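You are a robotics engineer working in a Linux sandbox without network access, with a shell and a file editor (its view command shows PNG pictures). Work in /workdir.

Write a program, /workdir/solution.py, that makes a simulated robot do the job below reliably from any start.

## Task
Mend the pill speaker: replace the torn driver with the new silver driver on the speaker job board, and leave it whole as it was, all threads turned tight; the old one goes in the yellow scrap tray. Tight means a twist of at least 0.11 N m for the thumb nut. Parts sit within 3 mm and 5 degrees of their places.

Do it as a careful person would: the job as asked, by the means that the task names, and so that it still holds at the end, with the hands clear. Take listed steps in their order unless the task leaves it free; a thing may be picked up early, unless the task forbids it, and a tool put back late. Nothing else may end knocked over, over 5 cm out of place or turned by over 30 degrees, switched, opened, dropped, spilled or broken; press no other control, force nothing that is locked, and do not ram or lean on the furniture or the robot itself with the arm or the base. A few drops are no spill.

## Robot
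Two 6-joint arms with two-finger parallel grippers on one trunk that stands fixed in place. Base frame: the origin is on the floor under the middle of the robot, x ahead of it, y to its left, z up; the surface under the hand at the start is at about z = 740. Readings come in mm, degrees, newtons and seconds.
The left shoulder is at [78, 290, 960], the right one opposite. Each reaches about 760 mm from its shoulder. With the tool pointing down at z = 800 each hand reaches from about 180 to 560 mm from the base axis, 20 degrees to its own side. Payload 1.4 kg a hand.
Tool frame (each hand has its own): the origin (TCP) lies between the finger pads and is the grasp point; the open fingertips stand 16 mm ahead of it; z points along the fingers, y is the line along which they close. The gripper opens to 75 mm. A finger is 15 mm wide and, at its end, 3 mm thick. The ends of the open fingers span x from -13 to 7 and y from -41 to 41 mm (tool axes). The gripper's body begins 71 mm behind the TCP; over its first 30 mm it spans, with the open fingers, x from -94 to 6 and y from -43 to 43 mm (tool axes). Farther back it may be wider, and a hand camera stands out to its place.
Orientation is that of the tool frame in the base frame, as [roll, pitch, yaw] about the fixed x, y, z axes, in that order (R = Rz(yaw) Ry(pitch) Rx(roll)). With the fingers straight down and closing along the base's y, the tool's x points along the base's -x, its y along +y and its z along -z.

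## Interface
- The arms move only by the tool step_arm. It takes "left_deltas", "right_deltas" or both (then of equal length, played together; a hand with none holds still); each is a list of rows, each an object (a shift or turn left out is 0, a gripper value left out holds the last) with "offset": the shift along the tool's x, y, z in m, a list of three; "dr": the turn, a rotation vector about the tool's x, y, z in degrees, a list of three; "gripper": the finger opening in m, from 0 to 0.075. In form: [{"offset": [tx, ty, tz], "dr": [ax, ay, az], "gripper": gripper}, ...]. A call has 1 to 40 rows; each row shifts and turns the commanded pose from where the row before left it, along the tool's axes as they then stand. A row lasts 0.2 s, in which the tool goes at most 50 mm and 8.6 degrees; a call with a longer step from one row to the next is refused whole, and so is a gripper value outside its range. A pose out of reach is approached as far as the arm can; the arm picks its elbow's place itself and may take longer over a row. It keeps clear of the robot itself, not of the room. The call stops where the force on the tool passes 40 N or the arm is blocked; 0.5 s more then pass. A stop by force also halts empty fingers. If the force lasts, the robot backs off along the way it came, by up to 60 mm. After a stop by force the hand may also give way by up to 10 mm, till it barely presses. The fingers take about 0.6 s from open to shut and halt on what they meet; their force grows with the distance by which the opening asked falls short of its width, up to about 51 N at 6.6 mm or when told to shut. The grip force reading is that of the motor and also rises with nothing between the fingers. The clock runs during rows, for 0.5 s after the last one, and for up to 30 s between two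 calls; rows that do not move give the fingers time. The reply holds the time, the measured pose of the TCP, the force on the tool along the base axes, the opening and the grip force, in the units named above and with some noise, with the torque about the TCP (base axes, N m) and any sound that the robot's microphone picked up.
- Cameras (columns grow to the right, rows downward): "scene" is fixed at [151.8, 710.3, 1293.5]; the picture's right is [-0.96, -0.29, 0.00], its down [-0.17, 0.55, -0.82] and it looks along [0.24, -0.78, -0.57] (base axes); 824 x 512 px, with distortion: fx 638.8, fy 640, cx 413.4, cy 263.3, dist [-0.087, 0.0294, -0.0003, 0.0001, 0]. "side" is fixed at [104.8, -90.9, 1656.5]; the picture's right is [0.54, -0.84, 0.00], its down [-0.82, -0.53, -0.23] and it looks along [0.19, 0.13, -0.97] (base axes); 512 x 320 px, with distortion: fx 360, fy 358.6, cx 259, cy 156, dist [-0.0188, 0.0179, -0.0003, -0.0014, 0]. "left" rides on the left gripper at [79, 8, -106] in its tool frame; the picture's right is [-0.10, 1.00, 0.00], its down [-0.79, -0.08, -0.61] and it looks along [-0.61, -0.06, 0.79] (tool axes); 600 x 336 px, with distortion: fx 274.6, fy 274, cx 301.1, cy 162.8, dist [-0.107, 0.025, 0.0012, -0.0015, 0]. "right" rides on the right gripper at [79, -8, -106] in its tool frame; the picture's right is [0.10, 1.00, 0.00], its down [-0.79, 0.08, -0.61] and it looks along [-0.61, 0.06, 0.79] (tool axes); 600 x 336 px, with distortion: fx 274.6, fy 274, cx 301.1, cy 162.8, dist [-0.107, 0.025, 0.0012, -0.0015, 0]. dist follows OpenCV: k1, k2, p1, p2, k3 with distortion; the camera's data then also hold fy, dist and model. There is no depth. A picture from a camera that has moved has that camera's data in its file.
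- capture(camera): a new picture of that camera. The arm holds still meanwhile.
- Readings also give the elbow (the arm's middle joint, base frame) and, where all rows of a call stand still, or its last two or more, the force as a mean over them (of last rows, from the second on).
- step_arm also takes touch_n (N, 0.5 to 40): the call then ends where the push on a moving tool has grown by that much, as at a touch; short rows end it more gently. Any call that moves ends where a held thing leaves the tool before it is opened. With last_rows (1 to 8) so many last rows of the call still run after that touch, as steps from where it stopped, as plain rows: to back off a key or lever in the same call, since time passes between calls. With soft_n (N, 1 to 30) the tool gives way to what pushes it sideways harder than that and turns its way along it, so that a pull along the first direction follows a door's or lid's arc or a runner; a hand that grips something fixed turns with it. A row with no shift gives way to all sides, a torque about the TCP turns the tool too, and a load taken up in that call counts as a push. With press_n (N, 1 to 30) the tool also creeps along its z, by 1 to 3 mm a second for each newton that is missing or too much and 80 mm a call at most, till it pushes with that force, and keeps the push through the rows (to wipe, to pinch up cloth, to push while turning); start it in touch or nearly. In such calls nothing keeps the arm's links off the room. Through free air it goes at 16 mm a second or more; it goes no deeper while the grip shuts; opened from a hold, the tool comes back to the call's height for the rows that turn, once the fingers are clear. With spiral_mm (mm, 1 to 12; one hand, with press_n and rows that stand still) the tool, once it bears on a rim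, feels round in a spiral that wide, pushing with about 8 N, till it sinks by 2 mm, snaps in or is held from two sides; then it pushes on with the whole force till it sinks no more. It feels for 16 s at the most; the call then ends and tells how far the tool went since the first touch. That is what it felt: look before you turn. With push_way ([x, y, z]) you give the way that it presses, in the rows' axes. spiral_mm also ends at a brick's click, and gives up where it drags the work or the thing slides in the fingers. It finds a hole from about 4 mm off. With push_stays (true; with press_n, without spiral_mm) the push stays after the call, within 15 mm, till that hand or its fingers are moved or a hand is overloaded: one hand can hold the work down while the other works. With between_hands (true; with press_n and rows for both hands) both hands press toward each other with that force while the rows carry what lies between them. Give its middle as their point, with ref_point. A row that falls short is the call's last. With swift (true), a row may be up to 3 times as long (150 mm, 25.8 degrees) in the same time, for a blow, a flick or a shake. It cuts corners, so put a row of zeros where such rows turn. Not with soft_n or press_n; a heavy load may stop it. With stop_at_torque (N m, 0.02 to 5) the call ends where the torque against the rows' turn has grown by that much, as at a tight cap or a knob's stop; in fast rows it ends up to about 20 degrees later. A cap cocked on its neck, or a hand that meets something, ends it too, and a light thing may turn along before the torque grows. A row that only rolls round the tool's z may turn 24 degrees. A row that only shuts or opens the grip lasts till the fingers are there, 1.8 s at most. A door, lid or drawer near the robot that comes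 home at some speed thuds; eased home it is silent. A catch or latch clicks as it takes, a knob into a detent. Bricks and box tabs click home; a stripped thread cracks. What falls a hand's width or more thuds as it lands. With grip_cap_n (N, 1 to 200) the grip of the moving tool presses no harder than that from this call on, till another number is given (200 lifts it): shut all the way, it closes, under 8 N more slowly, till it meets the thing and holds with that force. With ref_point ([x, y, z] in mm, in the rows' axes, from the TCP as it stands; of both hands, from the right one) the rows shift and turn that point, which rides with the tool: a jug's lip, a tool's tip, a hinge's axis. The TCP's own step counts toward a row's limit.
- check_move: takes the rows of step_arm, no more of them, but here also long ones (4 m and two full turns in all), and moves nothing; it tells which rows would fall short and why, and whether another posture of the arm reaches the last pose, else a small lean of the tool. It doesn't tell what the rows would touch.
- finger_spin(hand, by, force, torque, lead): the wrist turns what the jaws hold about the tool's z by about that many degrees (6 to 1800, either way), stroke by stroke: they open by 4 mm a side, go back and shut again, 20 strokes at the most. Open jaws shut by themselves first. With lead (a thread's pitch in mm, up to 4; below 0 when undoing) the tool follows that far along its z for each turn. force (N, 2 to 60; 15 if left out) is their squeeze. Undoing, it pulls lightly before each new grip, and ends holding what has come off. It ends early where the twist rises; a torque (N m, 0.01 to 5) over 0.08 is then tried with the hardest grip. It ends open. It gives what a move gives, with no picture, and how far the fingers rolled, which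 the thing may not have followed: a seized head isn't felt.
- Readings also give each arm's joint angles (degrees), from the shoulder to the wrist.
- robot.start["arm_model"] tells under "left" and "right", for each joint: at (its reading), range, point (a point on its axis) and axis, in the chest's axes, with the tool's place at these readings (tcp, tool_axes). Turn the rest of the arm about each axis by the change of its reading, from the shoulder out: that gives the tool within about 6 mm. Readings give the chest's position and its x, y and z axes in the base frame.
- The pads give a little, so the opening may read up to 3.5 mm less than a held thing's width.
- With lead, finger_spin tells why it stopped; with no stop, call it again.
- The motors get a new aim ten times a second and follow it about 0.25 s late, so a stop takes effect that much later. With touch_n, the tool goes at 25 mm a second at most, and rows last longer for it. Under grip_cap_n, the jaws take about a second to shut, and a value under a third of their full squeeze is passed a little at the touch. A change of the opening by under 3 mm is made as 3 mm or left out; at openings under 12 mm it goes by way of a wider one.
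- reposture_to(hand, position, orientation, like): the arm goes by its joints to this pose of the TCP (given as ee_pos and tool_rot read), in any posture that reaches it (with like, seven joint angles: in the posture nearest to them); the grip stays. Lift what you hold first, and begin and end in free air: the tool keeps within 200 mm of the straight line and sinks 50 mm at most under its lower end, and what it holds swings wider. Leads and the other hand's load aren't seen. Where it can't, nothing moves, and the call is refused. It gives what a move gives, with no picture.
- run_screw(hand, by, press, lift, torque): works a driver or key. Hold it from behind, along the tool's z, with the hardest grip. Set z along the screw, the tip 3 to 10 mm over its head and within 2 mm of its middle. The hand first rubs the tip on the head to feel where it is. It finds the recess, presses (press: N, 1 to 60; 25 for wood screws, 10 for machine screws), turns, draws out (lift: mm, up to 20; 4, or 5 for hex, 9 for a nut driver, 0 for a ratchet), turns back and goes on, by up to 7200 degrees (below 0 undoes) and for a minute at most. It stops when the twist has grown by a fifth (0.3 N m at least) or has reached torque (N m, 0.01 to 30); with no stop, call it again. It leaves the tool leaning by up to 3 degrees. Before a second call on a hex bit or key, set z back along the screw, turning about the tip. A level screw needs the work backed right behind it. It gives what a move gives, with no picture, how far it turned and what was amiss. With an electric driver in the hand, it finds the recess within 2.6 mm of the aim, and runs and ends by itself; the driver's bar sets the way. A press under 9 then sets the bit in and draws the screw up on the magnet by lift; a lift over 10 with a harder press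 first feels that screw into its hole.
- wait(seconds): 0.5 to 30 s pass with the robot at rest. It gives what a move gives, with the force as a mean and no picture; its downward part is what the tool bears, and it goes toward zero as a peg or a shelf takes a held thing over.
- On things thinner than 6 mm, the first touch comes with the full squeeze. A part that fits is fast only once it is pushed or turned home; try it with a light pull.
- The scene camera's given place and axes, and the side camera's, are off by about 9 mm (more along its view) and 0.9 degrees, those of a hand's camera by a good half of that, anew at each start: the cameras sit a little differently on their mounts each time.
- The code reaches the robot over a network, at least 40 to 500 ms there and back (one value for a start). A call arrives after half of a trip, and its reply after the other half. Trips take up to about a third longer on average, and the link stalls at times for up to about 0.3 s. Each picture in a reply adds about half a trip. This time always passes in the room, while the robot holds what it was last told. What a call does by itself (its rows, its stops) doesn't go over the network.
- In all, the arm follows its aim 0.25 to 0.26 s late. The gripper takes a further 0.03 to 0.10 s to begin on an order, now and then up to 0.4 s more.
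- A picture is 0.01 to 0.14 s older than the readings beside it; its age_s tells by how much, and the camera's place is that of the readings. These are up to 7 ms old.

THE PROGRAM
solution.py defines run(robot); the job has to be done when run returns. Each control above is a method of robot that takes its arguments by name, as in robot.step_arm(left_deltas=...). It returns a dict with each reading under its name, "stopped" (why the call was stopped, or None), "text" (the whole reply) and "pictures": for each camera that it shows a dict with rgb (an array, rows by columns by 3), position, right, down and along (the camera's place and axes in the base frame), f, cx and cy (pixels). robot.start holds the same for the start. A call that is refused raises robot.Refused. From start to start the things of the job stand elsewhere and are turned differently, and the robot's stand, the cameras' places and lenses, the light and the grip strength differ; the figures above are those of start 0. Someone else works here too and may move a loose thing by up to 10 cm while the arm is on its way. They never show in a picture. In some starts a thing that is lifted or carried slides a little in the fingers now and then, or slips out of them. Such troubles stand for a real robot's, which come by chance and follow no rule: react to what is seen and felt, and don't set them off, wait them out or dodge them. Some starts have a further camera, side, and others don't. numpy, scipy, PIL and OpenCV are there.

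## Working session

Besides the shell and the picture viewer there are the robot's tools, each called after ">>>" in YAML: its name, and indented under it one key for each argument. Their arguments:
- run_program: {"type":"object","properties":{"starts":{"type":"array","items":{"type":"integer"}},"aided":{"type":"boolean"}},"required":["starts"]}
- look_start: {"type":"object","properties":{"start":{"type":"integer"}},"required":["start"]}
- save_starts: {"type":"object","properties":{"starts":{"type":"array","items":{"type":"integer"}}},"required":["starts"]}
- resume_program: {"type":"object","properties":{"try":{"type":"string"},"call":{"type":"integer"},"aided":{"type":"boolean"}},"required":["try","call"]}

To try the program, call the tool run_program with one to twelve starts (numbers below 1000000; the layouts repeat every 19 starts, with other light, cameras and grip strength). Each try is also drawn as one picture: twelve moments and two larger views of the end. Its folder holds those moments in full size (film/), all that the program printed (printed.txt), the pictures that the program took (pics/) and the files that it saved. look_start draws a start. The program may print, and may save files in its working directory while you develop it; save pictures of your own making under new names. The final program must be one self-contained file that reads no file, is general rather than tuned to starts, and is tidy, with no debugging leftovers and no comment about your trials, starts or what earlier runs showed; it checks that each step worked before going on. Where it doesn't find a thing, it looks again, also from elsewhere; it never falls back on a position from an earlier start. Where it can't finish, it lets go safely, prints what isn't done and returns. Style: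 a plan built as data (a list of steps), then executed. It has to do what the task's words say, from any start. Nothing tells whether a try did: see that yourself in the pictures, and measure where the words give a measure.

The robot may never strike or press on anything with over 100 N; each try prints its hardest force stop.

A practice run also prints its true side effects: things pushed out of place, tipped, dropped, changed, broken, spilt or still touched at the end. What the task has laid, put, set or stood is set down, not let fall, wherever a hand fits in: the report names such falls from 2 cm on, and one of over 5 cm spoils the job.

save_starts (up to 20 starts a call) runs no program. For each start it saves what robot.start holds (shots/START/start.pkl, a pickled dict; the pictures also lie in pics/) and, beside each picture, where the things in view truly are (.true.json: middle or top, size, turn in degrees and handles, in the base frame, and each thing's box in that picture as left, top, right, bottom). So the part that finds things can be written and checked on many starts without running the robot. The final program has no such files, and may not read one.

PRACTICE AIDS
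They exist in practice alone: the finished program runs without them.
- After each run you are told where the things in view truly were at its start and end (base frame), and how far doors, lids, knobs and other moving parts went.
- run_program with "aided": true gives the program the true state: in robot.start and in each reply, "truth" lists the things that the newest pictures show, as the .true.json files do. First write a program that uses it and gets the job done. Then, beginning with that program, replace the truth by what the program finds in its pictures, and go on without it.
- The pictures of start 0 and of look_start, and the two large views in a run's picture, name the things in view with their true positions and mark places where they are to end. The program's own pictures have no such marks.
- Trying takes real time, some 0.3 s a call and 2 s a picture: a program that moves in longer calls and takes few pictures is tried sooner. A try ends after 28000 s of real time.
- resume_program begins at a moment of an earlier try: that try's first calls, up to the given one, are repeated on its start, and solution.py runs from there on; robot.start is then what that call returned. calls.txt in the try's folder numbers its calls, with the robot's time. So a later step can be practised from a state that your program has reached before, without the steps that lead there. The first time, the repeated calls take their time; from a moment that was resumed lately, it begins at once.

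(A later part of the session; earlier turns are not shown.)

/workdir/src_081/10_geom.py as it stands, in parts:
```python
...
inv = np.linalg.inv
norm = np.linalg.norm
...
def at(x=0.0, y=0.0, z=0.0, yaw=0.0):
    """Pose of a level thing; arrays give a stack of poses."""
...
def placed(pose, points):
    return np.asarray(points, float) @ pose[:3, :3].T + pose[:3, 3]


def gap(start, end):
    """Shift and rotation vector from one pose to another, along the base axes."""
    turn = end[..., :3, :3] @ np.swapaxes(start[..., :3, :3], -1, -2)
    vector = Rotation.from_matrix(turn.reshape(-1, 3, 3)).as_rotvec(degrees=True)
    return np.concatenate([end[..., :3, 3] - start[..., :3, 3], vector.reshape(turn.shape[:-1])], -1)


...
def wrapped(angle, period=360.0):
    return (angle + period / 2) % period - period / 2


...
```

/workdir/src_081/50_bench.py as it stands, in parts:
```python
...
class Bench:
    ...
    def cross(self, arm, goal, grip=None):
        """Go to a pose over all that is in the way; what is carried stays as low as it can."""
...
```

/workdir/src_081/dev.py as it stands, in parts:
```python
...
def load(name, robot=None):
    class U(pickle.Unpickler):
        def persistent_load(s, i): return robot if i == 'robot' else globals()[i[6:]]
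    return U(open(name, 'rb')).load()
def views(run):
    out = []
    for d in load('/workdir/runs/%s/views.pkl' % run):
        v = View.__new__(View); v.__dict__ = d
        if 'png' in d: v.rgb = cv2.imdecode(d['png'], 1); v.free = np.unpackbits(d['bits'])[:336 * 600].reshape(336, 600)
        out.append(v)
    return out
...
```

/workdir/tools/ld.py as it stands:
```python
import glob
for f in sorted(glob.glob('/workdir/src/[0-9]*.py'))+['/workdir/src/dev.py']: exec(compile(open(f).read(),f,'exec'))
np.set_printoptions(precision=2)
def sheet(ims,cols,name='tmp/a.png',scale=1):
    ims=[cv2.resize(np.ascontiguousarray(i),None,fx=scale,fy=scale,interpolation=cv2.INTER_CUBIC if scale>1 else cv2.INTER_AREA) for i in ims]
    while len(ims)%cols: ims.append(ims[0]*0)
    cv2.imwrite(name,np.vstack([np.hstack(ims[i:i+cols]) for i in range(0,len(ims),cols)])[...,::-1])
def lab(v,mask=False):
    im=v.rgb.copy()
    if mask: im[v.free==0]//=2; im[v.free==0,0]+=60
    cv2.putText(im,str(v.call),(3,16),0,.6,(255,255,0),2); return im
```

```bash
cd /workdir && cat > tools/t61.py <<'E'
exec(open('tools/ld.py').read())
np.set_printoptions(precision=1,suppress=True,linewidth=220)
M=load('runs/%s/moves.pkl'%sys.argv[1]); a,b=map(int,sys.argv[2:4]); p0=None
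for m in M:
    if a<=m['call']<=b:
        if p0 is None: p0=m['pose']; print(p0[:3,3],m['q'])
        print(m['call'],m['who'].split('/')[-1],gap(p0,m['pose']),'lag',m['aim']-m['q'],'F',np.array(m['F']),'M',m['M'],'w %.1f f %.0f'%(m['w'],m['f']))
E
python tools/t61.py 081_start57 645 671; python tools/t61.py 081_start58 563 576; python tools/t61.py 081_start66 618 643
```

```text
[353.2  89.5 812.2] [ 28.2  29.7 107.   47.4  91.4 103.8]
645 stroke [ 0.  0.  0.  0.  0. -0.] lag [ 0.2 -1.1  0.   0.   0.3 -1.1] F [ 5.4 -1.5 -1.3] M [-0.02, 0.06, -0.03] w 35.9 f 0
647 grip [-0.4 -0.1  0.1 -0.  -0.1  0.3] lag [ 0.2 -0.9 -0.2  0.2  0.3 -1.4] F [ 5.4 -1.2  0.3] M [-0.04, 0.17, -0.05] w 19.9 f 39
648 stroke [-1.4  0.8 -0.1  0.3  0.4 -3.9] lag [0. 0. 0. 0. 0. 0.] F [ 3.7 -1.2  2.6] M [-0.03, -0.12, -0.32] w 19.9 f 40
649 tighten [-1.6  1.4 -0.3  0.7  0.4 -4. ] lag [-0.4  3.8 -0.6 -0.1  1.9 -4.5] F [-5.2  1.4 11.8] M [-0.04, -0.12, 0.2] w 19.9 f 39
650 tighten [-1.3  1.5 -0.3  0.8  0.5 -4.6] lag [-0.3  3.6 -0.4 -0.1  2.8 -4. ] F [-5.   2.2 10.4] M [-0.13, -0.14, 0.2] w 19.9 f 39
651 tighten [-1.4  1.4 -0.4  0.8  0.5 -5.2] lag [-0.3  3.7 -0.4 -0.1  2.8 -4. ] F [-4.7  0.7 10.5] M [-0.09, -0.14, 0.19] w 19.9 f 40
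652 tighten [-1.3  1.5 -0.3  0.8  0.6 -5.7] lag [-0.2  3.7 -0.5 -0.1  2.9 -4. ] F [-5.6  1.9 10. ] M [-0.06, -0.16, 0.16] w 19.9 f 39
653 tighten [-1.3  1.4 -0.4  0.9  0.8 -6.4] lag [-0.3  3.6 -0.3 -0.3  2.8 -3.8] F [-5.1  1.   9.7] M [-0.05, -0.18, 0.15] w 19.9 f 39
654 tighten [-1.3  1.2 -0.5  1.   1.  -7. ] lag [-0.3  3.6 -0.3 -0.4  2.9 -4. ] F [-5.5  1.6 10.4] M [-0.09, -0.21, 0.16] w 19.9 f 40
655 tighten [-0.9  1.5 -0.5  1.1  1.3 -7.7] lag [-0.2  3.4 -0.1 -0.7  2.9 -3.8] F [-4.   1.8  9. ] M [-0.05, -0.2, 0.17] w 19.9 f 39
656 tighten [-1.1  1.4 -0.6  1.   1.3 -8.3] lag [-0.2  3.8 -0.6 -0.3  2.9 -3.9] F [-4.8  0.6  9.7] M [-0.06, -0.15, 0.16] w 19.9 f 39
657 tighten [-0.7  1.  -0.1  0.7  1.5 -7.5] lag [-0.  -0.1 -0.3 -0.   0.3 -0.6] F [ 2.8 -1.4  1.5] M [-0.04, -0.16, -0.19] w 19.9 f 39
658 stroke [-0.2  1.   0.9 -0.1 -0.1  1.3] lag [ 0.3 -0.6 -0.5  0.3  0.3 -2.3] F [ 4.8 -2.6 -1.4] M [0.03, 0.05, -0.06] w 35.9 f 0
660 grip [-0.8  1.5  1.1 -0.1 -0.   1.4] lag [ 0.3 -0.5 -0.6  0.2  0.4 -2.4] F [ 3.2 -1.5  0.3] M [-0.01, 0.1, -0.07] w 19.9 f 40
661 stroke [-1.2  1.6  1.5  0.1  0.3 -2.1] lag [0. 0. 0. 0. 0. 0.] F [ 3.2 -0.7  1.7] M [-0.01, -0.11, -0.25] w 19.9 f 40
662 tighten [-0.6  2.6  0.9  0.3  0.5 -3.1] lag [-0.2  3.4 -0.1 -0.1  2.1 -3.4] F [-5.5  2.1 10.9] M [0.0, -0.14, 0.2] w 19.9 f 39
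663 tighten [-0.6  2.4  0.7  0.3  0.7 -4.3] lag [-0.3  3.5 -0.2 -0.2  3.  -3.4] F [-5.3  1.5 10.1] M [-0.02, -0.13, 0.21] w 19.9 f 39
664 tighten [-0.5  2.3  0.7  0.5  0.9 -5.5] lag [-0.3  3.4 -0.  -0.5  2.9 -3.4] F [-5.7  1.6 10. ] M [-0.05, -0.16, 0.19] w 19.9 f 40
665 tighten [-0.4  2.3  0.7  0.5  1.2 -6.6] lag [-0.3  3.4 -0.1 -0.5  3.  -3.3] F [-5.7  1.4  9.4] M [-0.08, -0.18, 0.18] w 19.9 f 39
666 tighten [-0.2  2.2  0.5  0.6  1.5 -7.7] lag [-0.2  3.3  0.  -0.8  3.  -3.4] F [-4.5  0.6  9.3] M [-0.09, -0.2, 0.14] w 19.9 f 39
667 tighten [-0.4  2.3  0.3  0.7  1.6 -9.1] lag [-0.3  3.6 -0.4 -0.5  2.9 -3.1] F [-4.3  0.9 10.2] M [-0.02, -0.12, 0.15] w 19.9 f 39
668 tighten [ -0.4   2.2   0.2   0.7   1.6 -10.4] lag [-0.3  3.7 -0.5 -0.4  2.9 -3.2] F [-5.4  1.3  9.7] M [-0.11, -0.13, 0.14] w 19.9 f 39
669 tighten [ -0.2   2.3  -0.    0.6   1.6 -11.7] lag [-0.2  3.6 -0.4 -0.6  3.  -3.1] F [-4.   0.8  9.8] M [-0.14, -0.14, 0.11] w 19.9 f 38
670 tighten [  0.3   2.4   0.5   0.3   1.8 -11. ] lag [ 0.  -0.1 -0.3 -0.1  0.3 -0.4] F [ 2.  -0.6  1.4] M [-0.05, -0.14, -0.19] w 19.5 f 38
671 stroke [-1.1  2.4  0.1 -0.1 -0.2  0.8] lag [ 0.4 -0.8 -0.4  0.3  0.3 -1.7] F [ 3.  -0.8 -0.5] M [0.0, 0.04, -0.02] w 35.5 f 0
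[449.6  64.3 813. ] [ 26.9  41.6  85.4  47.7  89.9 105.5]
563 over_nut [0. 0. 0. 0. 0. 0.] lag [-0.5  1.1  0.6 -0.8 -0.6 -0.6] F [-0.9 -0.7  2.7] M [0.07, -0.01, 0.05] w 36.1 f 0
564 grip [-0.   0.3 -0.8 -0.   0.   0. ] lag [-0.4  1.1  0.5 -0.6 -0.6 -0.6] F [ 0.2 -0.9  2.5] M [0.17, 0.04, 0.01] w 19.8 f 40
565 stroke [ 0.2  0.3 -0.  -0.1  0.2 -2.7] lag [0. 0. 0. 0. 0. 0.] F [ 5.2 -2.8  2.6] M [0.14, 0.12, -0.24] w 19.7 f 39
566 tighten [-1.5  1.5 -3.3  0.2  1.  -3.7] lag [-0.2  4.2  0.4  2.   2.5 -3.6] F [-4.1  1.3  9.8] M [0.05, 0.06, 0.11] w 19.6 f 38
567 tighten [-1.8  1.3 -3.8  0.3  1.3 -5.2] lag [-0.2  4.4  0.6  1.8  3.1 -3.3] F [-3.8  1.2 11.5] M [0.02, 0.1, 0.06] w 19.6 f 39
568 tighten [-1.8  1.6 -3.8  0.4  1.4 -6.6] lag [-0.2  4.7  0.3  2.   3.2 -3.2] F [-4.9  1.2 11.5] M [-0.03, 0.0, 0.08] w 19.4 f 37
569 tighten [-1.6  1.9 -4.   0.4  1.5 -8.1] lag [-0.2  4.7  0.2  2.   3.2 -3.1] F [-3.9  1.5 10.8] M [-0.01, -0.06, 0.08] w 19.4 f 37
570 tighten [-1.7  2.  -3.9  0.5  1.6 -9.8] lag [-0.2  4.6  0.4  1.7  3.1 -2.9] F [-4.7  1.1 11.3] M [-0.02, -0.06, 0.04] w 19.2 f 36
571 tighten [ -1.4   2.1  -4.1   0.4   1.4 -11.4] lag [-0.2  4.8 -0.   2.1  3.1 -3. ] F [-4.   2.  11.7] M [-0.02, 0.04, -0.01] w 19.1 f 36
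572 tighten [ -1.1   2.6  -4.1   0.5   1.5 -13.4] lag [-0.1  4.6  0.4  1.6  3.1 -2.6] F [-3.9  1.2 11.6] M [-0.01, -0.03, -0.01] w 19.0 f 35
573 tighten [ -0.7   3.1  -4.    0.4   1.5 -15. ] lag [-0.1  4.7  0.2  1.7  3.1 -2.9] F [-5.3  1.7 11.6] M [-0.03, -0.03, 0.01] w 18.8 f 34
574 tighten [  0.9   2.5  -0.4   0.2   1.1 -14.4] lag [-0.   0.3 -0.1 -0.   0.2 -0.4] F [ 5.6 -3.1  3.1] M [0.03, -0.01, -0.22] w 18.8 f 34
575 stroke [ 0.1  3.2 -2.3 -0.1  0.   2.7] lag [ 0.1 -1.2 -0.8  0.4  0.2 -1.6] F [ 6.  -2.5 -1.1] M [0.04, 0.07, -0.07] w 35.8 f 0
[456.  143.  812.8] [ 16.2  37.9  92.4  47.6  89.2 103.8]
619 grip [0. 0. 0. 0. 0. 0.] lag [-0.2 -1.1 -0.2 -0.5  0.3 -1.4] F [ 2.9 -1.5 -0.2] M [-0.07, 0.01, -0.02] w 19.9 f 36
620 stroke [ 1.4 -0.2 -0.7 -0.1 -0.4 -2.4] lag [0. 0. 0. 0. 0. 0.] F [ 2.7 -0.3  1.6] M [0.05, -0.1, -0.18] w 19.9 f 36
621 tighten [-0.1  0.1 -2.7  0.2  0.2 -3.6] lag [-0.3  4.   0.2  1.4  2.4 -3.7] F [-3.8  0.7  9.4] M [-0.02, -0.01, 0.21] w 19.9 f 36
622 tighten [ 0.2  0.7 -2.8  0.2  0.4 -4.7] lag [-0.2  4.3  0.2  1.4  3.2 -3.5] F [-2.5  1.2  9.5] M [-0.04, -0.03, 0.23] w 19.9 f 37
623 tighten [ 0.4  0.2 -2.9  0.3  0.6 -6. ] lag [-0.3  4.2  0.3  1.2  3.1 -3.5] F [-4.9  0.4 11.1] M [-0.05, -0.08, 0.18] w 19.9 f 36
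624 tighten [ 0.7  0.8 -3.3  0.4  0.9 -7.4] lag [-0.2  4.1  0.4  1.   3.1 -3.3] F [-4.6  0.5  9.8] M [-0.02, -0.13, 0.21] w 19.9 f 37
625 tighten [ 0.9  0.5 -3.4  0.4  1.4 -9. ] lag [-0.2  4.   0.6  0.6  3.2 -3.1] F [-4.6  0.  10.8] M [0.02, -0.18, 0.21] w 19.9 f 37
626 tighten [  1.1   0.1  -3.5   0.4   1.6 -10.5] lag [-0.3  4.2  0.3  0.8  3.1 -3.3] F [-4.4  1.1 10.8] M [-0.05, -0.14, 0.21] w 19.9 f 37
627 tighten [  1.2   0.5  -3.6   0.4   1.7 -12.3] lag [-0.2  4.3  0.2  0.8  3.1 -2.9] F [-5.1  1.1  9.2] M [-0.05, -0.19, 0.13] w 19.9 f 37
628 tighten [  1.6   0.3  -3.3   0.4   1.9 -14.2] lag [-0.2  4.2  0.4  0.5  3.1 -2.8] F [-5.4  1.  11. ] M [-0.04, -0.26, 0.12] w 19.9 f 37
629 tighten [  2.7  -0.7  -0.9   0.1   1.7 -13.8] lag [-0.1  0.2 -0.2  0.   0.3 -0.4] F [ 2.7 -0.7  2.2] M [0.05, -0.17, -0.14] w 19.9 f 37
630 stroke [ 0.7  0.4  0.9 -0.   0.1 -0.2] lag [ 0.1 -1.4  0.3 -0.9  0.3 -0.9] F [ 4.9  0.  -2. ] M [0.02, 0.03, -0.03] w 35.9 f 0
632 grip [ 1.2  0.4  0.9  0.  -0.3  0.1] lag [ 0.  -1.1 -0.1 -0.3  0.2 -1.3] F [ 7.8 -2.1 -0.5] M [0.08, 0.11, -0.04] w 19.1 f 36
633 stroke [ 4.8 -0.5  0.6 -0.3 -0.5 -1.3] lag [0. 0. 0. 0. 0. 0.] F [ 5.3 -1.4  2.2] M [0.03, -0.04, -0.05] w 19.1 f 36
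634 tighten [ 3.   0.3 -2.1  0.1  0.  -2.6] lag [-0.3  4.1 -0.   1.7  2.4 -3.5] F [-4.   1.  10.1] M [-0.04, -0.04, 0.29] w 19.1 f 36
635 tighten [ 3.4  0.3 -2.3  0.1  0.1 -4.2] lag [-0.2  4.2  0.3  1.5  3.1 -3.2] F [-3.9  0.3 10.2] M [-0.11, 0.02, 0.26] w 19.1 f 36
636 tighten [ 3.5  0.5 -2.4  0.   0.1 -5.8] lag [-0.2  4.5 -0.1  1.8  3.2 -3.2] F [-4.9 -0.3 10.6] M [-0.06, 0.0, 0.23] w 19.1 f 36
637 tighten [ 3.6  0.1 -2.1  0.1  0.1 -7.4] lag [-0.3  4.4  0.1  1.5  3.1 -3.2] F [-4.   0.2 11.4] M [-0.08, -0.03, 0.24] w 19.1 f 36
638 tighten [ 3.5  0.3 -2.   0.1  0.  -9.3] lag [-0.2  4.5 -0.1  1.6  3.1 -2.9] F [-3.8 -0.2  9.5] M [-0.04, 0.11, 0.16] w 19.1 f 35
639 tighten [  3.7   0.4  -2.   -0.   -0.  -11.2] lag [-0.2  4.5 -0.   1.6  3.2 -2.8] F [-4.4  0.9  9.6] M [-0.04, 0.13, 0.18] w 19.1 f 36
640 tighten [  3.9   0.3  -2.    0.   -0.  -13.1] lag [-0.2  4.4  0.2  1.3  3.1 -2.9] F [-4.3 -1.1  9.8] M [-0.06, -0.01, 0.17] w 19.1 f 36
641 tighten [  4.2   0.5  -1.9  -0.1   0.1 -15.1] lag [-0.2  4.3  0.3  1.1  3.2 -2.7] F [-4.2 -0.5 10.4] M [-0.04, -0.05, 0.2] w 19.1 f 36
642 tighten [  5.4  -0.6   0.3  -0.3  -0.3 -14.8] lag [-0.1  0.3 -0.3  0.2  0.2 -0.4] F [2.7 0.  1.4] M [-0.01, -0.07, -0.04] w 19.1 f 36
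643 stroke [ 1.6 -0.7  0.1  0.1  0.1 -0.6] lag [ 0.3 -1.2 -0.1 -0.7  0.1 -0.4] F [ 5.9 -0.7 -2. ] M [-0.02, 0.09, -0.05] w 36.3 f 0
```

```bash
cd /workdir && cat > tools/t62.py <<'E'
exec(open('tools/ld.py').read())
np.set_printoptions(precision=2,suppress=True,linewidth=220)
def tau(m):
    return m['M'][2]+np.cross(0.044*m['pose'][:3,0],m['F'])[2]
for pat in sys.argv[1:]:
  for d in sorted(glob.glob('runs/%s*'%pat)):
    M=load(d+'/moves.pkl'); V=load(d+'/views.pkl'); nuts=[]
    for a,b in zip(V,V[1:]):
        ms=[m for m in M if a['call']<m['call']<b['call']]
        s=[m for m in ms if m['who'].endswith(('/screw/stroke','start_nut/stroke'))]
        if not s: continue
        def rel(v):
            h=[x for x in v['truth'] if 'housing' in x['name']]; n=sorted([x for x in v['truth'] if 'nut' in x['name']],key=lambda x:norm(x['centre'][:2]-s[0]['pose'][:2,3]))
            return (n[0]['yaw']-h[0]['yaw'],n[0]['centre'][2],np.sign(placed(inv(at(*h[0]['centre'],h[0]['yaw'])),n[0]['centre'])[0])) if h and n and norm(n[0]['centre'][:2]-s[0]['pose'][:2,3])<40 else None
        after=next(r for r in map(rel,[v for v in V if v['call']>=b['call']]) if r)
        hand=(ms[-2 if ms[-1]['who'].endswith('swing_back/stroke') else 0]['q'][5]-s[0]['q0'][5]) if not s[0]['stop'] else s[0]['q'][5]-s[0]['q0'][5]
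        dd=hand+wrapped(after[0]-rel(a)[0]-hand) if hand<0 else -hand+wrapped(after[0]-rel(a)[0]+hand)
        if 'start_nut' in s[0]['who']: nuts.append([after[2],0,[]])
        n=[n for n in nuts if n[0]==after[2]][-1]; n[1]-=dd
        t=[tau(m) for m in ms if m['who'].endswith('tighten')][:-1]
        if t: n[2].append('%d(%.2f)%s'%(n[1],max(t),'' if after[1]==799 else '^'))
    for n in nuts: print(d[5:],*n[2][:14])
E
python tools/t62.py 081 075
```

```text
081_start57 2093(0.04) 2096(0.04) 2099(0.01) 2115(0.08) 2120(0.05) 2122(0.11) 2130(0.10) 2138(0.10) 2138(-0.01) 2139(-0.03) 2139(0.01) 2143(0.11) 2146(0.10) 2147(0.13)
081_start57 1958(0.15)^
081_start58 2159(0.06) 2156(-0.08) 2155(-0.02) 2161(0.07) 2165(0.18) 2169(0.21)
081_start58 2163(0.14)
081_start59 2165(0.09) 2167(0.05) 2168(0.06)
081_start59 2163(0.25)
081_start60 2165(0.21) 2167(0.08) 2170(0.17)
081_start60 2164(0.19)
081_start62 2162(0.30) 2166(0.05)
081_start62 2160(0.11) 2162(0.10)
081_start63 2165(0.21) 2172(0.19)
081_start63 2164(0.28)
081_start65 2161(0.13) 2168(0.18)
081_start65 2162(0.17)
081_start66 2094(0.14) 2112(0.11) 2121(0.11) 2128(0.14) 2131(0.19)
081_start66 1891(0.17)^ 1898(0.11)^ 1913(0.11)^ 1921(0.14)^ 1930(0.10)^ 1933(0.07)^ 1940(0.09)^ 1952(0.16)^ 1958(0.11)^ 1963(0.10)^ 1963(-0.03)^ 1966(0.15)^ 1974(0.22)^ 1981(0.18)^
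081_start70 2170(0.32) 2171(0.12)
081_start70 2160(0.09)
081_start73 2067(0.07) 2094(0.05) 2105(-0.01) 2106(-0.05) 2159(0.03) 2167(0.17) 2171(0.14) 2176(0.25)
081_start73 2160(0.10) 2168(0.12)
075_start38 2161(0.12)
075_start38 2162(0.21)
075_start42 2161(0.09) 2163(0.18)
075_start42 2159(0.10)
075_start44 2165(0.12)
075_start44 2167(0.16)
075_start45 2163(0.26)
075_start45 2163(0.22)
075_start46
075_start47 2165(0.16)
075_start47 2164(0.31)
075_start49 1804(0.23)
075_start49 2161(0.12)
075_start53 2165(0.19)
075_start53 2159(0.10) 2166(0.11)
075_start56 2162(0.22)
075_start56 2161(0.10)
```

```bash
cd /workdir && wc -l src/* && cat src/60_skills.py | head -420
```

```text
   130 src/10_geom.py
   195 src/20_view.py
   127 src/25_fit.py
    40 src/27_map.py
   267 src/30_arm.py
   104 src/40_parts.py
   139 src/50_bench.py
   345 src/52_eyes.py
   193 src/55_plan.py
   420 src/60_skills.py
   160 src/70_job.py
   178 src/dev.py
  2298 total


# ---------------------------------------------------------------- handling

SWEEP = np.cumsum([0, 8, 16] + [22] * 8 + [16, 10, 5, 2.0])
SWEEP = SWEEP / SWEEP[-1]
HALF_STROKE, PITCH, THREAD = 108, 0.8, 5.0
TIGHT = 0.2     # N m
PHASES = np.linspace(0, 6 * np.pi, 49)
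RADII = 4.5 * np.minimum(np.sqrt(PHASES / PHASES[-1]), PHASES[::-1])
SPIRAL = at(RADII * np.cos(PHASES), RADII * np.sin(PHASES), -PHASES / 10, 1.6 * np.sin(4 * PHASES))


class Hands(Planner):
    """Taking, setting down and fitting parts."""

    def pick(self, part, way):
        """Look at a part, grip it and lift it free."""
        arm, housed, (across, opening) = way.arm, self.housed(part), way.jaws or (part.across, part.opening)
        for _ in range(3):
            before = self.where(part)
            self.travel(arm, raised(before @ way.grasp, part.hover), grip=opening)
            self.see(arm.look(), self.speaker if part.seated else part)
            if norm(gap(before, self.where(part))[:2]) < 6:
                break
        pose = self.where(part)
        goal, on_board = pose @ way.grasp, part.tips <= 0 and not housed
        drop = part.hover - 14 if part.size[2] > 30 else 18
        arm.approach(raised(goal, drop), 1.5, drop)
        if not (part.seated or self.sees(arm.look(), part) and norm(gap(pose, part.pose)[:2]) < 6):
            raise Trouble(f"the {part.name} isn't between the fingers")
        arm.onward(arm.pose[2, 3] - goal[2, 3] + 6 * on_board, 5)
        if norm(gap(goal, arm.pose)[:3]) > 3.5:
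            arm.move(raised(goal, -4 * on_board), speed=3, free=False)
        if arm.pose[2, 3] - goal[2, 3] > 5:
            self.barred.append((arm.side, goal))
            raise Trouble(f"the fingers meet something beside the {part.name}")
        self.close_on(arm, part, across)
        part.held = inv(arm.pose) @ pose
        part.held[1, 3] -= placed(part.held, [0, 0, part.tips + 8])[1]
        if part.round and on_board and tilt_of(-goal) < 5:
            part.held[2, 3] = 16
        arm.part, part.seated, part.sag = part, False, 0.0
        self.see_held(arm, fresh=True)
        arm.load[2] = part.weight
        arm.rise(part.entry + 12 if housed else 8 if part is self.speaker else 16, speed=4, free=False)

    @staticmethod
    def close_on(arm, part, across):
        arm.grip(0, part.force)
        if not -3.5 < arm.width - across < 2:
            raise Trouble(f"the fingers missed the {part.name}")

    def let_go(self, arm, part):
        """Ease the push, open and rise."""
        arm.load[:] = 0
        arm.part = part.held = None
        arm.send(arm.pushing(arm.joints, 0 * UP) + [{"gripper": min(75, arm.width + 11) / 1000}], rest=0)
        top = arm.pose[2, 3] + part.hover + 3
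        arm.rise(part.size[2] - part.tips + 12, rest=0)
        arm.rise(top - arm.pose[2, 3], speed=35, grip=part.opening)

    def settle(self, part):
        """The part needs no spot kept for it any more."""
        part.spot, self.pending = None, [other for other in self.pending if other is not part]

    def put(self, arm, spot, host=None):
        """Set the held part down at a pose, on the board or in a host."""
        part = arm.part
        self.travel(arm, raised(spot @ inv(part.held), 10 if part is self.speaker else 22 + part.sag))
        view, shown = self.see_held(arm)
        if host is not None:
            before = host.pose
            self.see(view, host)
            spot = levelled(host.pose @ inv(before) @ spot, spot[2, 3])
        goal = spot @ inv(part.held)
        if part.sag:    # in a light grip, it levels itself as it comes down
            arm.grip(0, 15)
        arm.move(raised(goal, 8), speed=6, free=shown and not part.sag)
        arm.load[2] = -1.5
        arm.move(raised(goal, -2), speed=3, free=False)
        if part is not self.speaker and arm.pose[2, 3] - goal[2, 3] > (8 if shown else 18):
            self.clutter.append((spot, np.array(part.size[:2]) / 2, self.where(part)[2, 3]))
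            raise Trouble(f"something lies under the {part.name}")
        part.pose = levelled(self.where(part), spot[2, 3])
        self.settle(part)
        self.let_go(arm, part)
        if not self.sees(arm.look(), part):
            self.visit(arm, part)

    def set_aside(self, arm):
        """Set the held part down where it can be taken up again."""
        part, grasp = arm.part, inv(arm.part.held)
        taker = {"held": Way(EASY, arm, raised(grasp, max(0, -placed(grasp, [0, 0, 16])[2])), None)}
        givers = part is not self.speaker and self.givers(part) or taker
        way = (self.resting_place(part, taker, givers) or self.resting_place(part, taker, givers, False)
               or self.resting_place(part, taker, taker, False))
        if way is None:
            raise Trouble(f"there is no room for the {part.name}")
        self.put(arm, way.pose)

    def fetch(self, part):
        """Take a part so that it can go where it belongs, changing hand or grasp on the board if need be."""
        for _ in range(3):
            takers, givers = self.takers(part) if tilt_of(self.where(part)) < 8 else {}, self.givers(part)
            way = self.direct(takers, givers)
            relay = self.resting_place(part, takers, givers) if way is None or way.ease < 6 else None
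            if way is not None and (relay is None or relay.ease < way.ease + 4):
                self.pick(part, way)
                return way
            relay = relay or self.last_resort(part, givers)
            if relay is None:
                break
            self.pick(part, relay)
            self.set_aside(relay.arm)
        raise Trouble(f"no hand can bring the {part.name} to its place")

    def carry_speaker(self, place):
        (way,), ease = self.carries(place[None])
        if ease[0] < -10:
            raise Trouble("no hand can move the speaker")
        self.pick(self.speaker, way)
        self.put(way.arm, place)

    @staticmethod
    def wiggle(arm, goal):
        """Let the held part rest lightly on what stops it while it spirals and swings over a goal, then lower it."""
        part = arm.part
        arm.load[2] = part.weight - 1.5
        arm.move(*raised(goal @ part.held, arm.pose[2, 3] - goal[2, 3]) @ SPIRAL @ inv(part.held), speed=6, rest=0)
        arm.move(goal, speed=3, free=False)

    def asides(self, arm, hover, target):
        """Poses near one over a target from which the camera sees past the held part; where it can be, on both sides."""
        if abs(wrapped(heading_of(hover) - yaw_of(self.speaker.pose), 180)) < 45 and not arm.part.round:
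            poses = hover @ at(-10, [82, -82] - arm.mount[1, 3], -10)
            if self.reach(arm, poses, self.blocks(self.speaker), arm.width).min() > 0:
                return poses
        else:
            pivot, ahead = pose_of(target, hover[:3, :3]), hover @ at(-16 - arm.part.size[1] / 2, 0, -10)
            poses = np.array([nudged(pivot, np.r_[0, 0, 0, -lean * hover[:3, 1]]) @ inv(pivot) @ ahead for lean in (0, 5, 10)])
        return [poses[arm.solve(poses)[1].clip(None, 35).argmax()]]

    def see_past(self, arm, poses):
        """See the held part and the speaker from one pose or two; the speaker is taken to stand between the two finds."""
        part, finds = arm.part, []
        for pose in poses:
            self.travel(arm, pose)
            view, shown = self.see_held(arm)
            if not shown or part.round and part.held[2, 3] > 19:
                raise Trouble(f"the {part.name} has moved in the fingers")
            self.see(view, self.speaker)
            finds.append(self.speaker.pose)
        self.speaker.pose = nudged(finds[0], gap(finds[0], finds[-1]) / 2)

    def insert(self, arm, seat, entry):
        """Lower the held part onto a pose in the housing; it is free of the housing entry mm higher."""
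        part, clear = arm.part, max(entry + 8, STUD_TOP + 12 - seat[2, 3])

        def goal():
            return self.speaker.pose @ seat @ inv(part.held)

        def height():
            return arm.pose[2, 3] - goal()[2, 3]

        for slack in part.slack + np.array([0, 0, 1, 2]):
            self.see_past(arm, self.asides(arm, raised(goal(), clear), (self.speaker.pose @ seat)[:3, 3]))
            arm.move(raised(goal(), clear + 5), speed=15)
            arm.approach(raised(goal(), entry + 4), 0.5, entry + 4)
            planned = goal()
            self.see_held(arm)
            if norm(gap(planned, goal())[:2]) > 2:
                arm.approach(raised(goal(), entry + 4), 0.5, entry + 4)
            # A flat part would tip in the fingers if it went far down one stud while it missed the other.
            arm.onward(height() + 3 - entry * part.flat)
            if height() > slack:
                self.wiggle(arm, goal())
            if height() < slack:
                return
            arm.load[2] = part.weight
            arm.move(raised(arm.pose, 15), speed=5, free=False)
        raise Trouble(f"the {part.name} doesn't go into its place")

    def fit(self, part):
        """Fetch a part, put it into its seat and see that it sits there."""
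        way = self.fetch(part)
        arm, seat = way.arm, part.seat @ at(yaw=90 * round(yaw_of(inv(self.speaker.pose @ part.seat) @ way.pose) / 90))
        self.insert(arm, seat, part.entry)
        goal = self.speaker.pose @ seat @ inv(part.held)
        arm.load[2] = part.weight - 5
        arm.move(goal, speed=3, free=False)
        part.pose = self.where(part)
        if part is self.grille:
            arm.part, part.held, part.seated = None, None, True
            self.press(arm)
            return self.let_go(arm, part)
        self.let_go(arm, part)
        found = self.match(arm.look(), part, self.speaker.pose @ seat, (3, 3, 2, 2, 2, 3),
                           others=self.speaker.pose @ perches(seat) if part.flat else ())
        if found is not None:
            part.pose = found
        if found is None or not self.sits(part):
            raise Trouble(f"the {part.name} doesn't sit right")

    # -- the grille

    @staticmethod
    def press(arm):
        joints = arm.joints
        for force in (12, 22, 31, 15, 2):
            arm.send(arm.pushing(joints, -force * UP))

    def stance(self, holder, frame):
        """The poses of the holding and the pulling hand, and the share of outward pull, that keep the arms apart."""
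        puller = holder.other
        for hold, pull in STANCES:
            joints = {holder: holder.solve(frame @ hold)[0], puller: puller.solve(frame @ at(-3) @ pull)[0]}
            for share in (0.04, 0.16, 0.28):
                way = UP + (share - 0.03) * frame[:3, 0]
                if all(self.keep_clear(joints, {holder: 0 * UP, puller: force * way}) for force in (32, 23, 14, 2)):
                    return hold, pull, share
        return *STANCES[-1], 0.4

    def draw_apart(self, holder, outward):
        """Push down with one hand and draw up with the other, harder and harder, till the grille comes."""
        puller = holder.other
        joints, start = {arm: arm.joints for arm in self.arms}, puller.pose
        for pull in range(8, 33, 3):
            heard = self.push_both(joints, {holder: -min(pull + 8, 33) * UP - pull * outward, puller: pull * (UP + outward)})
            jump = puller.pose[2, 3] - start[2, 3]
            if "pop" in heard or jump > 5 + 0.3 * pull:
                eased = {**joints, puller: puller.joints if jump > 15 else puller.solve(raised(start, 15))[0]}
                if "snap" not in self.push_both(eased, {holder: -3 * UP, puller: 3 * UP}):
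                    return holder.grip(75)
        self.push_both(joints, {arm: 0 * UP for arm in self.arms})
        raise Trouble("the grille doesn't come off")

    def pull_grille(self):
        """One hand keeps the housing down while the other draws the grille off; returns that arm."""
        grille, (_, holder, _) = self.grille, self.pull()
        puller = holder.other
        self.visit(self.worker, self.speaker)
        frame = levelled(self.pull()[2], BOARD)
        self.park(self.worker)
        hold, pull, share = self.stance(holder, frame)
        for arm, over, pose in ((holder, HOLD_OUT @ hold, frame @ hold), (puller, PULL_OUT @ pull, frame @ pull)):
            self.cross(arm, frame @ over, grip=75)
            arm.approach(frame @ raised(over, -8), 2, 30)
            arm.move(pose, speed=10, free=False)
            if norm(gap(pose, arm.pose)[:3]) > 7:
                raise Trouble("the fingers meet something beside the speaker")
        for arm in (holder, puller):
            self.close_on(arm, grille, grille.across)
        before = puller.pose
        self.draw_apart(holder, share * frame[:3, 0])
        # The grille's far end is kept down by the other hand, so it turns in the fingers as far as these spring up.
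        jump = max(0, puller.pose[2, 3] - before[2, 3])
        holder.move(frame @ HOLD_OUT @ hold, speed=12, free=False)
        self.park(holder)
        if puller.unsure:
            puller.reset()
        puller.load[2] = grille.weight
        for height in (20 + jump, 50 + 1.4 * jump):
            puller.move(raised(before, height), speed=6, free=False)
            if puller.pose[2, 3] < before[2, 3] + height - 11:
                puller.move(before, speed=4, free=False)
                raise Trouble("the housing comes up with the grille")
        grille.held, grille.seated, grille.sag = inv(before) @ self.where(grille), False, 1.4 * jump + 1
        puller.part = grille
        return puller

    def press_home(self):
        """See how high the ends of the grille stand, and press on it till it is down."""
        arm, speaker = self.worker, self.speaker
        for _ in range(5):
            self.visit(arm, speaker)
            ends = placed(speaker.pose, [[100, 0, 0], [-100, 0, 0]])[:, 2] - BOARD
            if ends.max() < 2:
                return
            spot = placed(speaker.pose, [np.clip(15 * (ends[0] - ends[1]), -60, 60), 0, 76])
            goal = hand_at(*spot, arm.bearing(spot))
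            self.travel(arm, raised(goal, 25), grip=0)
            arm.move(raised(goal, -3), speed=5, free=False)
            self.press(arm)
            arm.move(raised(goal, 30), speed=8)
        raise Trouble("the grille doesn't go home")

    # -- nuts

    def nut_centre(self, nut):
        return placed(self.where(nut), [0, 0, 18 + np.clip(nut.rise, 0, THREAD)])

    def stroke(self, arm, nut, swing, grip, step=None, **options):
        """Set the grip, then turn the hand about a nut till it is so far off the arm's bearing, swiftly or by steps."""
        centre = self.nut_centre(nut)
        facing = arm.bearing(centre)
        first = wrapped(heading_of(arm.pose) - facing)
        shares = np.linspace(0, 1, int(abs(swing - first) / step) + 2) if step else SWEEP
        if grip < nut.across:
            nut.rise += PITCH * (swing - first) / 360
            end = np.r_[nut.home - nut.walk, self.nut_centre(nut)[2]]
        else:
            end = centre + nut.landing
        poses = hand_at(*(centre + np.outer(shares, end - centre)).T, facing + first + (swing - first) * shares)
        if arm.solve(poses)[1].min() < -12:
            self.place = None
            raise Trouble(f"the {nut.name} is out of reach")
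        rows, arm.unsure = [{"gripper": grip / 1000}] + arm.rows(arm.lead(poses)[1:], swift=not step), True
        return arm.send(rows, rest=0, **(options if step else {"swift": True}))

    def see_nut(self, arm, nut):
        """See a nut on its stud; the speaker is taken to have moved with it."""
        guess = raised(self.where(nut), np.clip(nut.rise, 0, THREAD))
        pose = self.match(arm.look(), nut, guess, (3, 3, 0.01, 0, 0, 0))
        if pose is None:
            raise Trouble(f"the {nut.name} isn't on its stud")
        self.speaker.pose = at(*(pose - guess)[:2, 3]) @ self.speaker.pose

    def over_nut(self, arm, nut, swing):
        """Put the open fingers round a nut on its stud."""
        facing = arm.bearing(self.nut_centre(nut))
        self.travel(arm, hand_at(*self.nut_centre(nut) + [0, 0, 45], facing), grip=36)
        self.see(arm.look(), self.speaker)
        arm.move(hand_at(*self.nut_centre(nut) + [0, 0, 27], facing + swing))
        try:
            self.see_nut(arm, nut)
        except Trouble:
            nut.pose = self.where(nut)
            nut.seated = not self.search(nut) or norm(gap(self.where(nut), nut.pose)[:2]) < 7
            raise
        goal = hand_at(*self.nut_centre(nut), facing + swing)
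        nut.begin(goal)
        arm.move(raised(goal, 12), goal, speed=8)

    def swing_back(self, arm, nut, swing):
        """Open, turn back and see the nut again; learn from it how to land on the nut and leave it in its place."""
        self.stroke(arm, nut, swing, 36)
        self.see_nut(arm, nut)
        centre = self.nut_centre(nut)
        nut.landing = np.clip(nut.landing - 0.6 * (arm.pose[:3, 3] - centre), -6, 6)
        nut.walk = np.clip(nut.walk + 0.4 * (centre[:2] - nut.home), -7, 7)

    def comes_off(self, arm, nut):
        """Lift the gripped nut, and see whether the plate stays behind."""
        here, speaker = arm.pose, self.speaker
        held = inv(here) @ at(*here[:2, 3], self.nut_centre(nut)[2] - 18)
        self.see(arm.look(), speaker)
        for lift in (26, 34):
            arm.move(raised(here, lift), speed=5, free=False)
            view = arm.look()
            view.hide(placed(view.tool @ held, nut.hull()), 4)
            pose = self.match(view, speaker, speaker.pose)
            if arm.width < nut.across - 2.3:
                raise Trouble(f"the {nut.name} has slipped out of the fingers")
            if arm.pose[2, 3] > here[2, 3] + 16:
                if pose is None or norm(gap(speaker.pose, pose)[:3]) > 5:
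                    break
                nut.held, nut.seated, arm.part = held, False, nut
                self.see_held(arm, fresh=True)
                return True
        arm.move(here, speed=4, free=False)
        return False

    def unscrew(self, nut):
        """Turn a nut off its stud; returns the arm that holds it."""
        arm = self.worker
        self.over_nut(arm, nut, -HALF_STROKE)
        if nut.rise > THREAD:   # if it is off its thread already, turning would jam it
            arm.grip(17)
            if self.comes_off(arm, nut):
                return arm
        for _ in range(18):
            self.stroke(arm, nut, HALF_STROKE, 17)
            if nut.rise > THREAD and self.comes_off(arm, nut):
                return arm
            self.swing_back(arm, nut, -HALF_STROKE)
        raise Trouble(f"the {nut.name} doesn't come off")

    def start_nut(self, nut):
        """Fetch a nut, set it on its stud and turn it onto the thread under a light push."""
        arm = self.fetch(nut).arm
        heading = arm.bearing((self.speaker.pose @ nut.seat)[:3, 3]) + HALF_STROKE - 8
        self.insert(arm, nut.seat @ at(z=3, yaw=heading - heading_of(self.speaker.pose @ inv(nut.held))), 7)
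        arm.load[2], arm.part = -2, None
        nut.held, nut.seated, nut.rise = None, True, THREAD
        nut.begin(self.where(nut))
        self.stroke(arm, nut, -HALF_STROKE, 17, 7)
        arm.load[2] = 0

    def screw(self, nut):
        """Turn a nut down its stud till it is tight."""
        arm, idle = self.worker, [0.1]
        if nut.seated:
            self.over_nut(arm, nut, HALF_STROKE)
        else:
            self.start_nut(nut)
            self.swing_back(arm, nut, HALF_STROKE)
        for _ in range(20):
            if nut.rise > 0.95:
                self.stroke(arm, nut, -HALF_STROKE, 17)
                idle.append(arm.twist)
            else:
                arm.grip(0, 40)
                if self.stroke(arm, nut, 32 - HALF_STROKE, 0, 5, stop_at_torque=0.1) and self.tighten(arm, np.median(idle)):
                    self.let_go(arm, nut)
                    return self.search(self.speaker)
            self.swing_back(arm, nut, HALF_STROKE)
        raise Trouble(f"the {nut.name} doesn't get tight")

    @staticmethod
    def tighten(arm, idle):
        """Bear down, so that the housing stays, and turn on in small steps; returns whether the twist came."""
        arm.load[2], twists = -10, []
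        while len(twists) < 8 and max(twists, default=0) <= TIGHT:
            start = arm.pose
            arm.send(arm.rows(arm.lead([start @ at(yaw=turn) for turn in (0, 2, 4)])[1:]))
            twists.append(arm.twist - idle)
        arm.load[2] = 0
        arm.send(arm.pushing(arm.joints, 0 * UP), rest=0)
        return max(twists) > TIGHT
```

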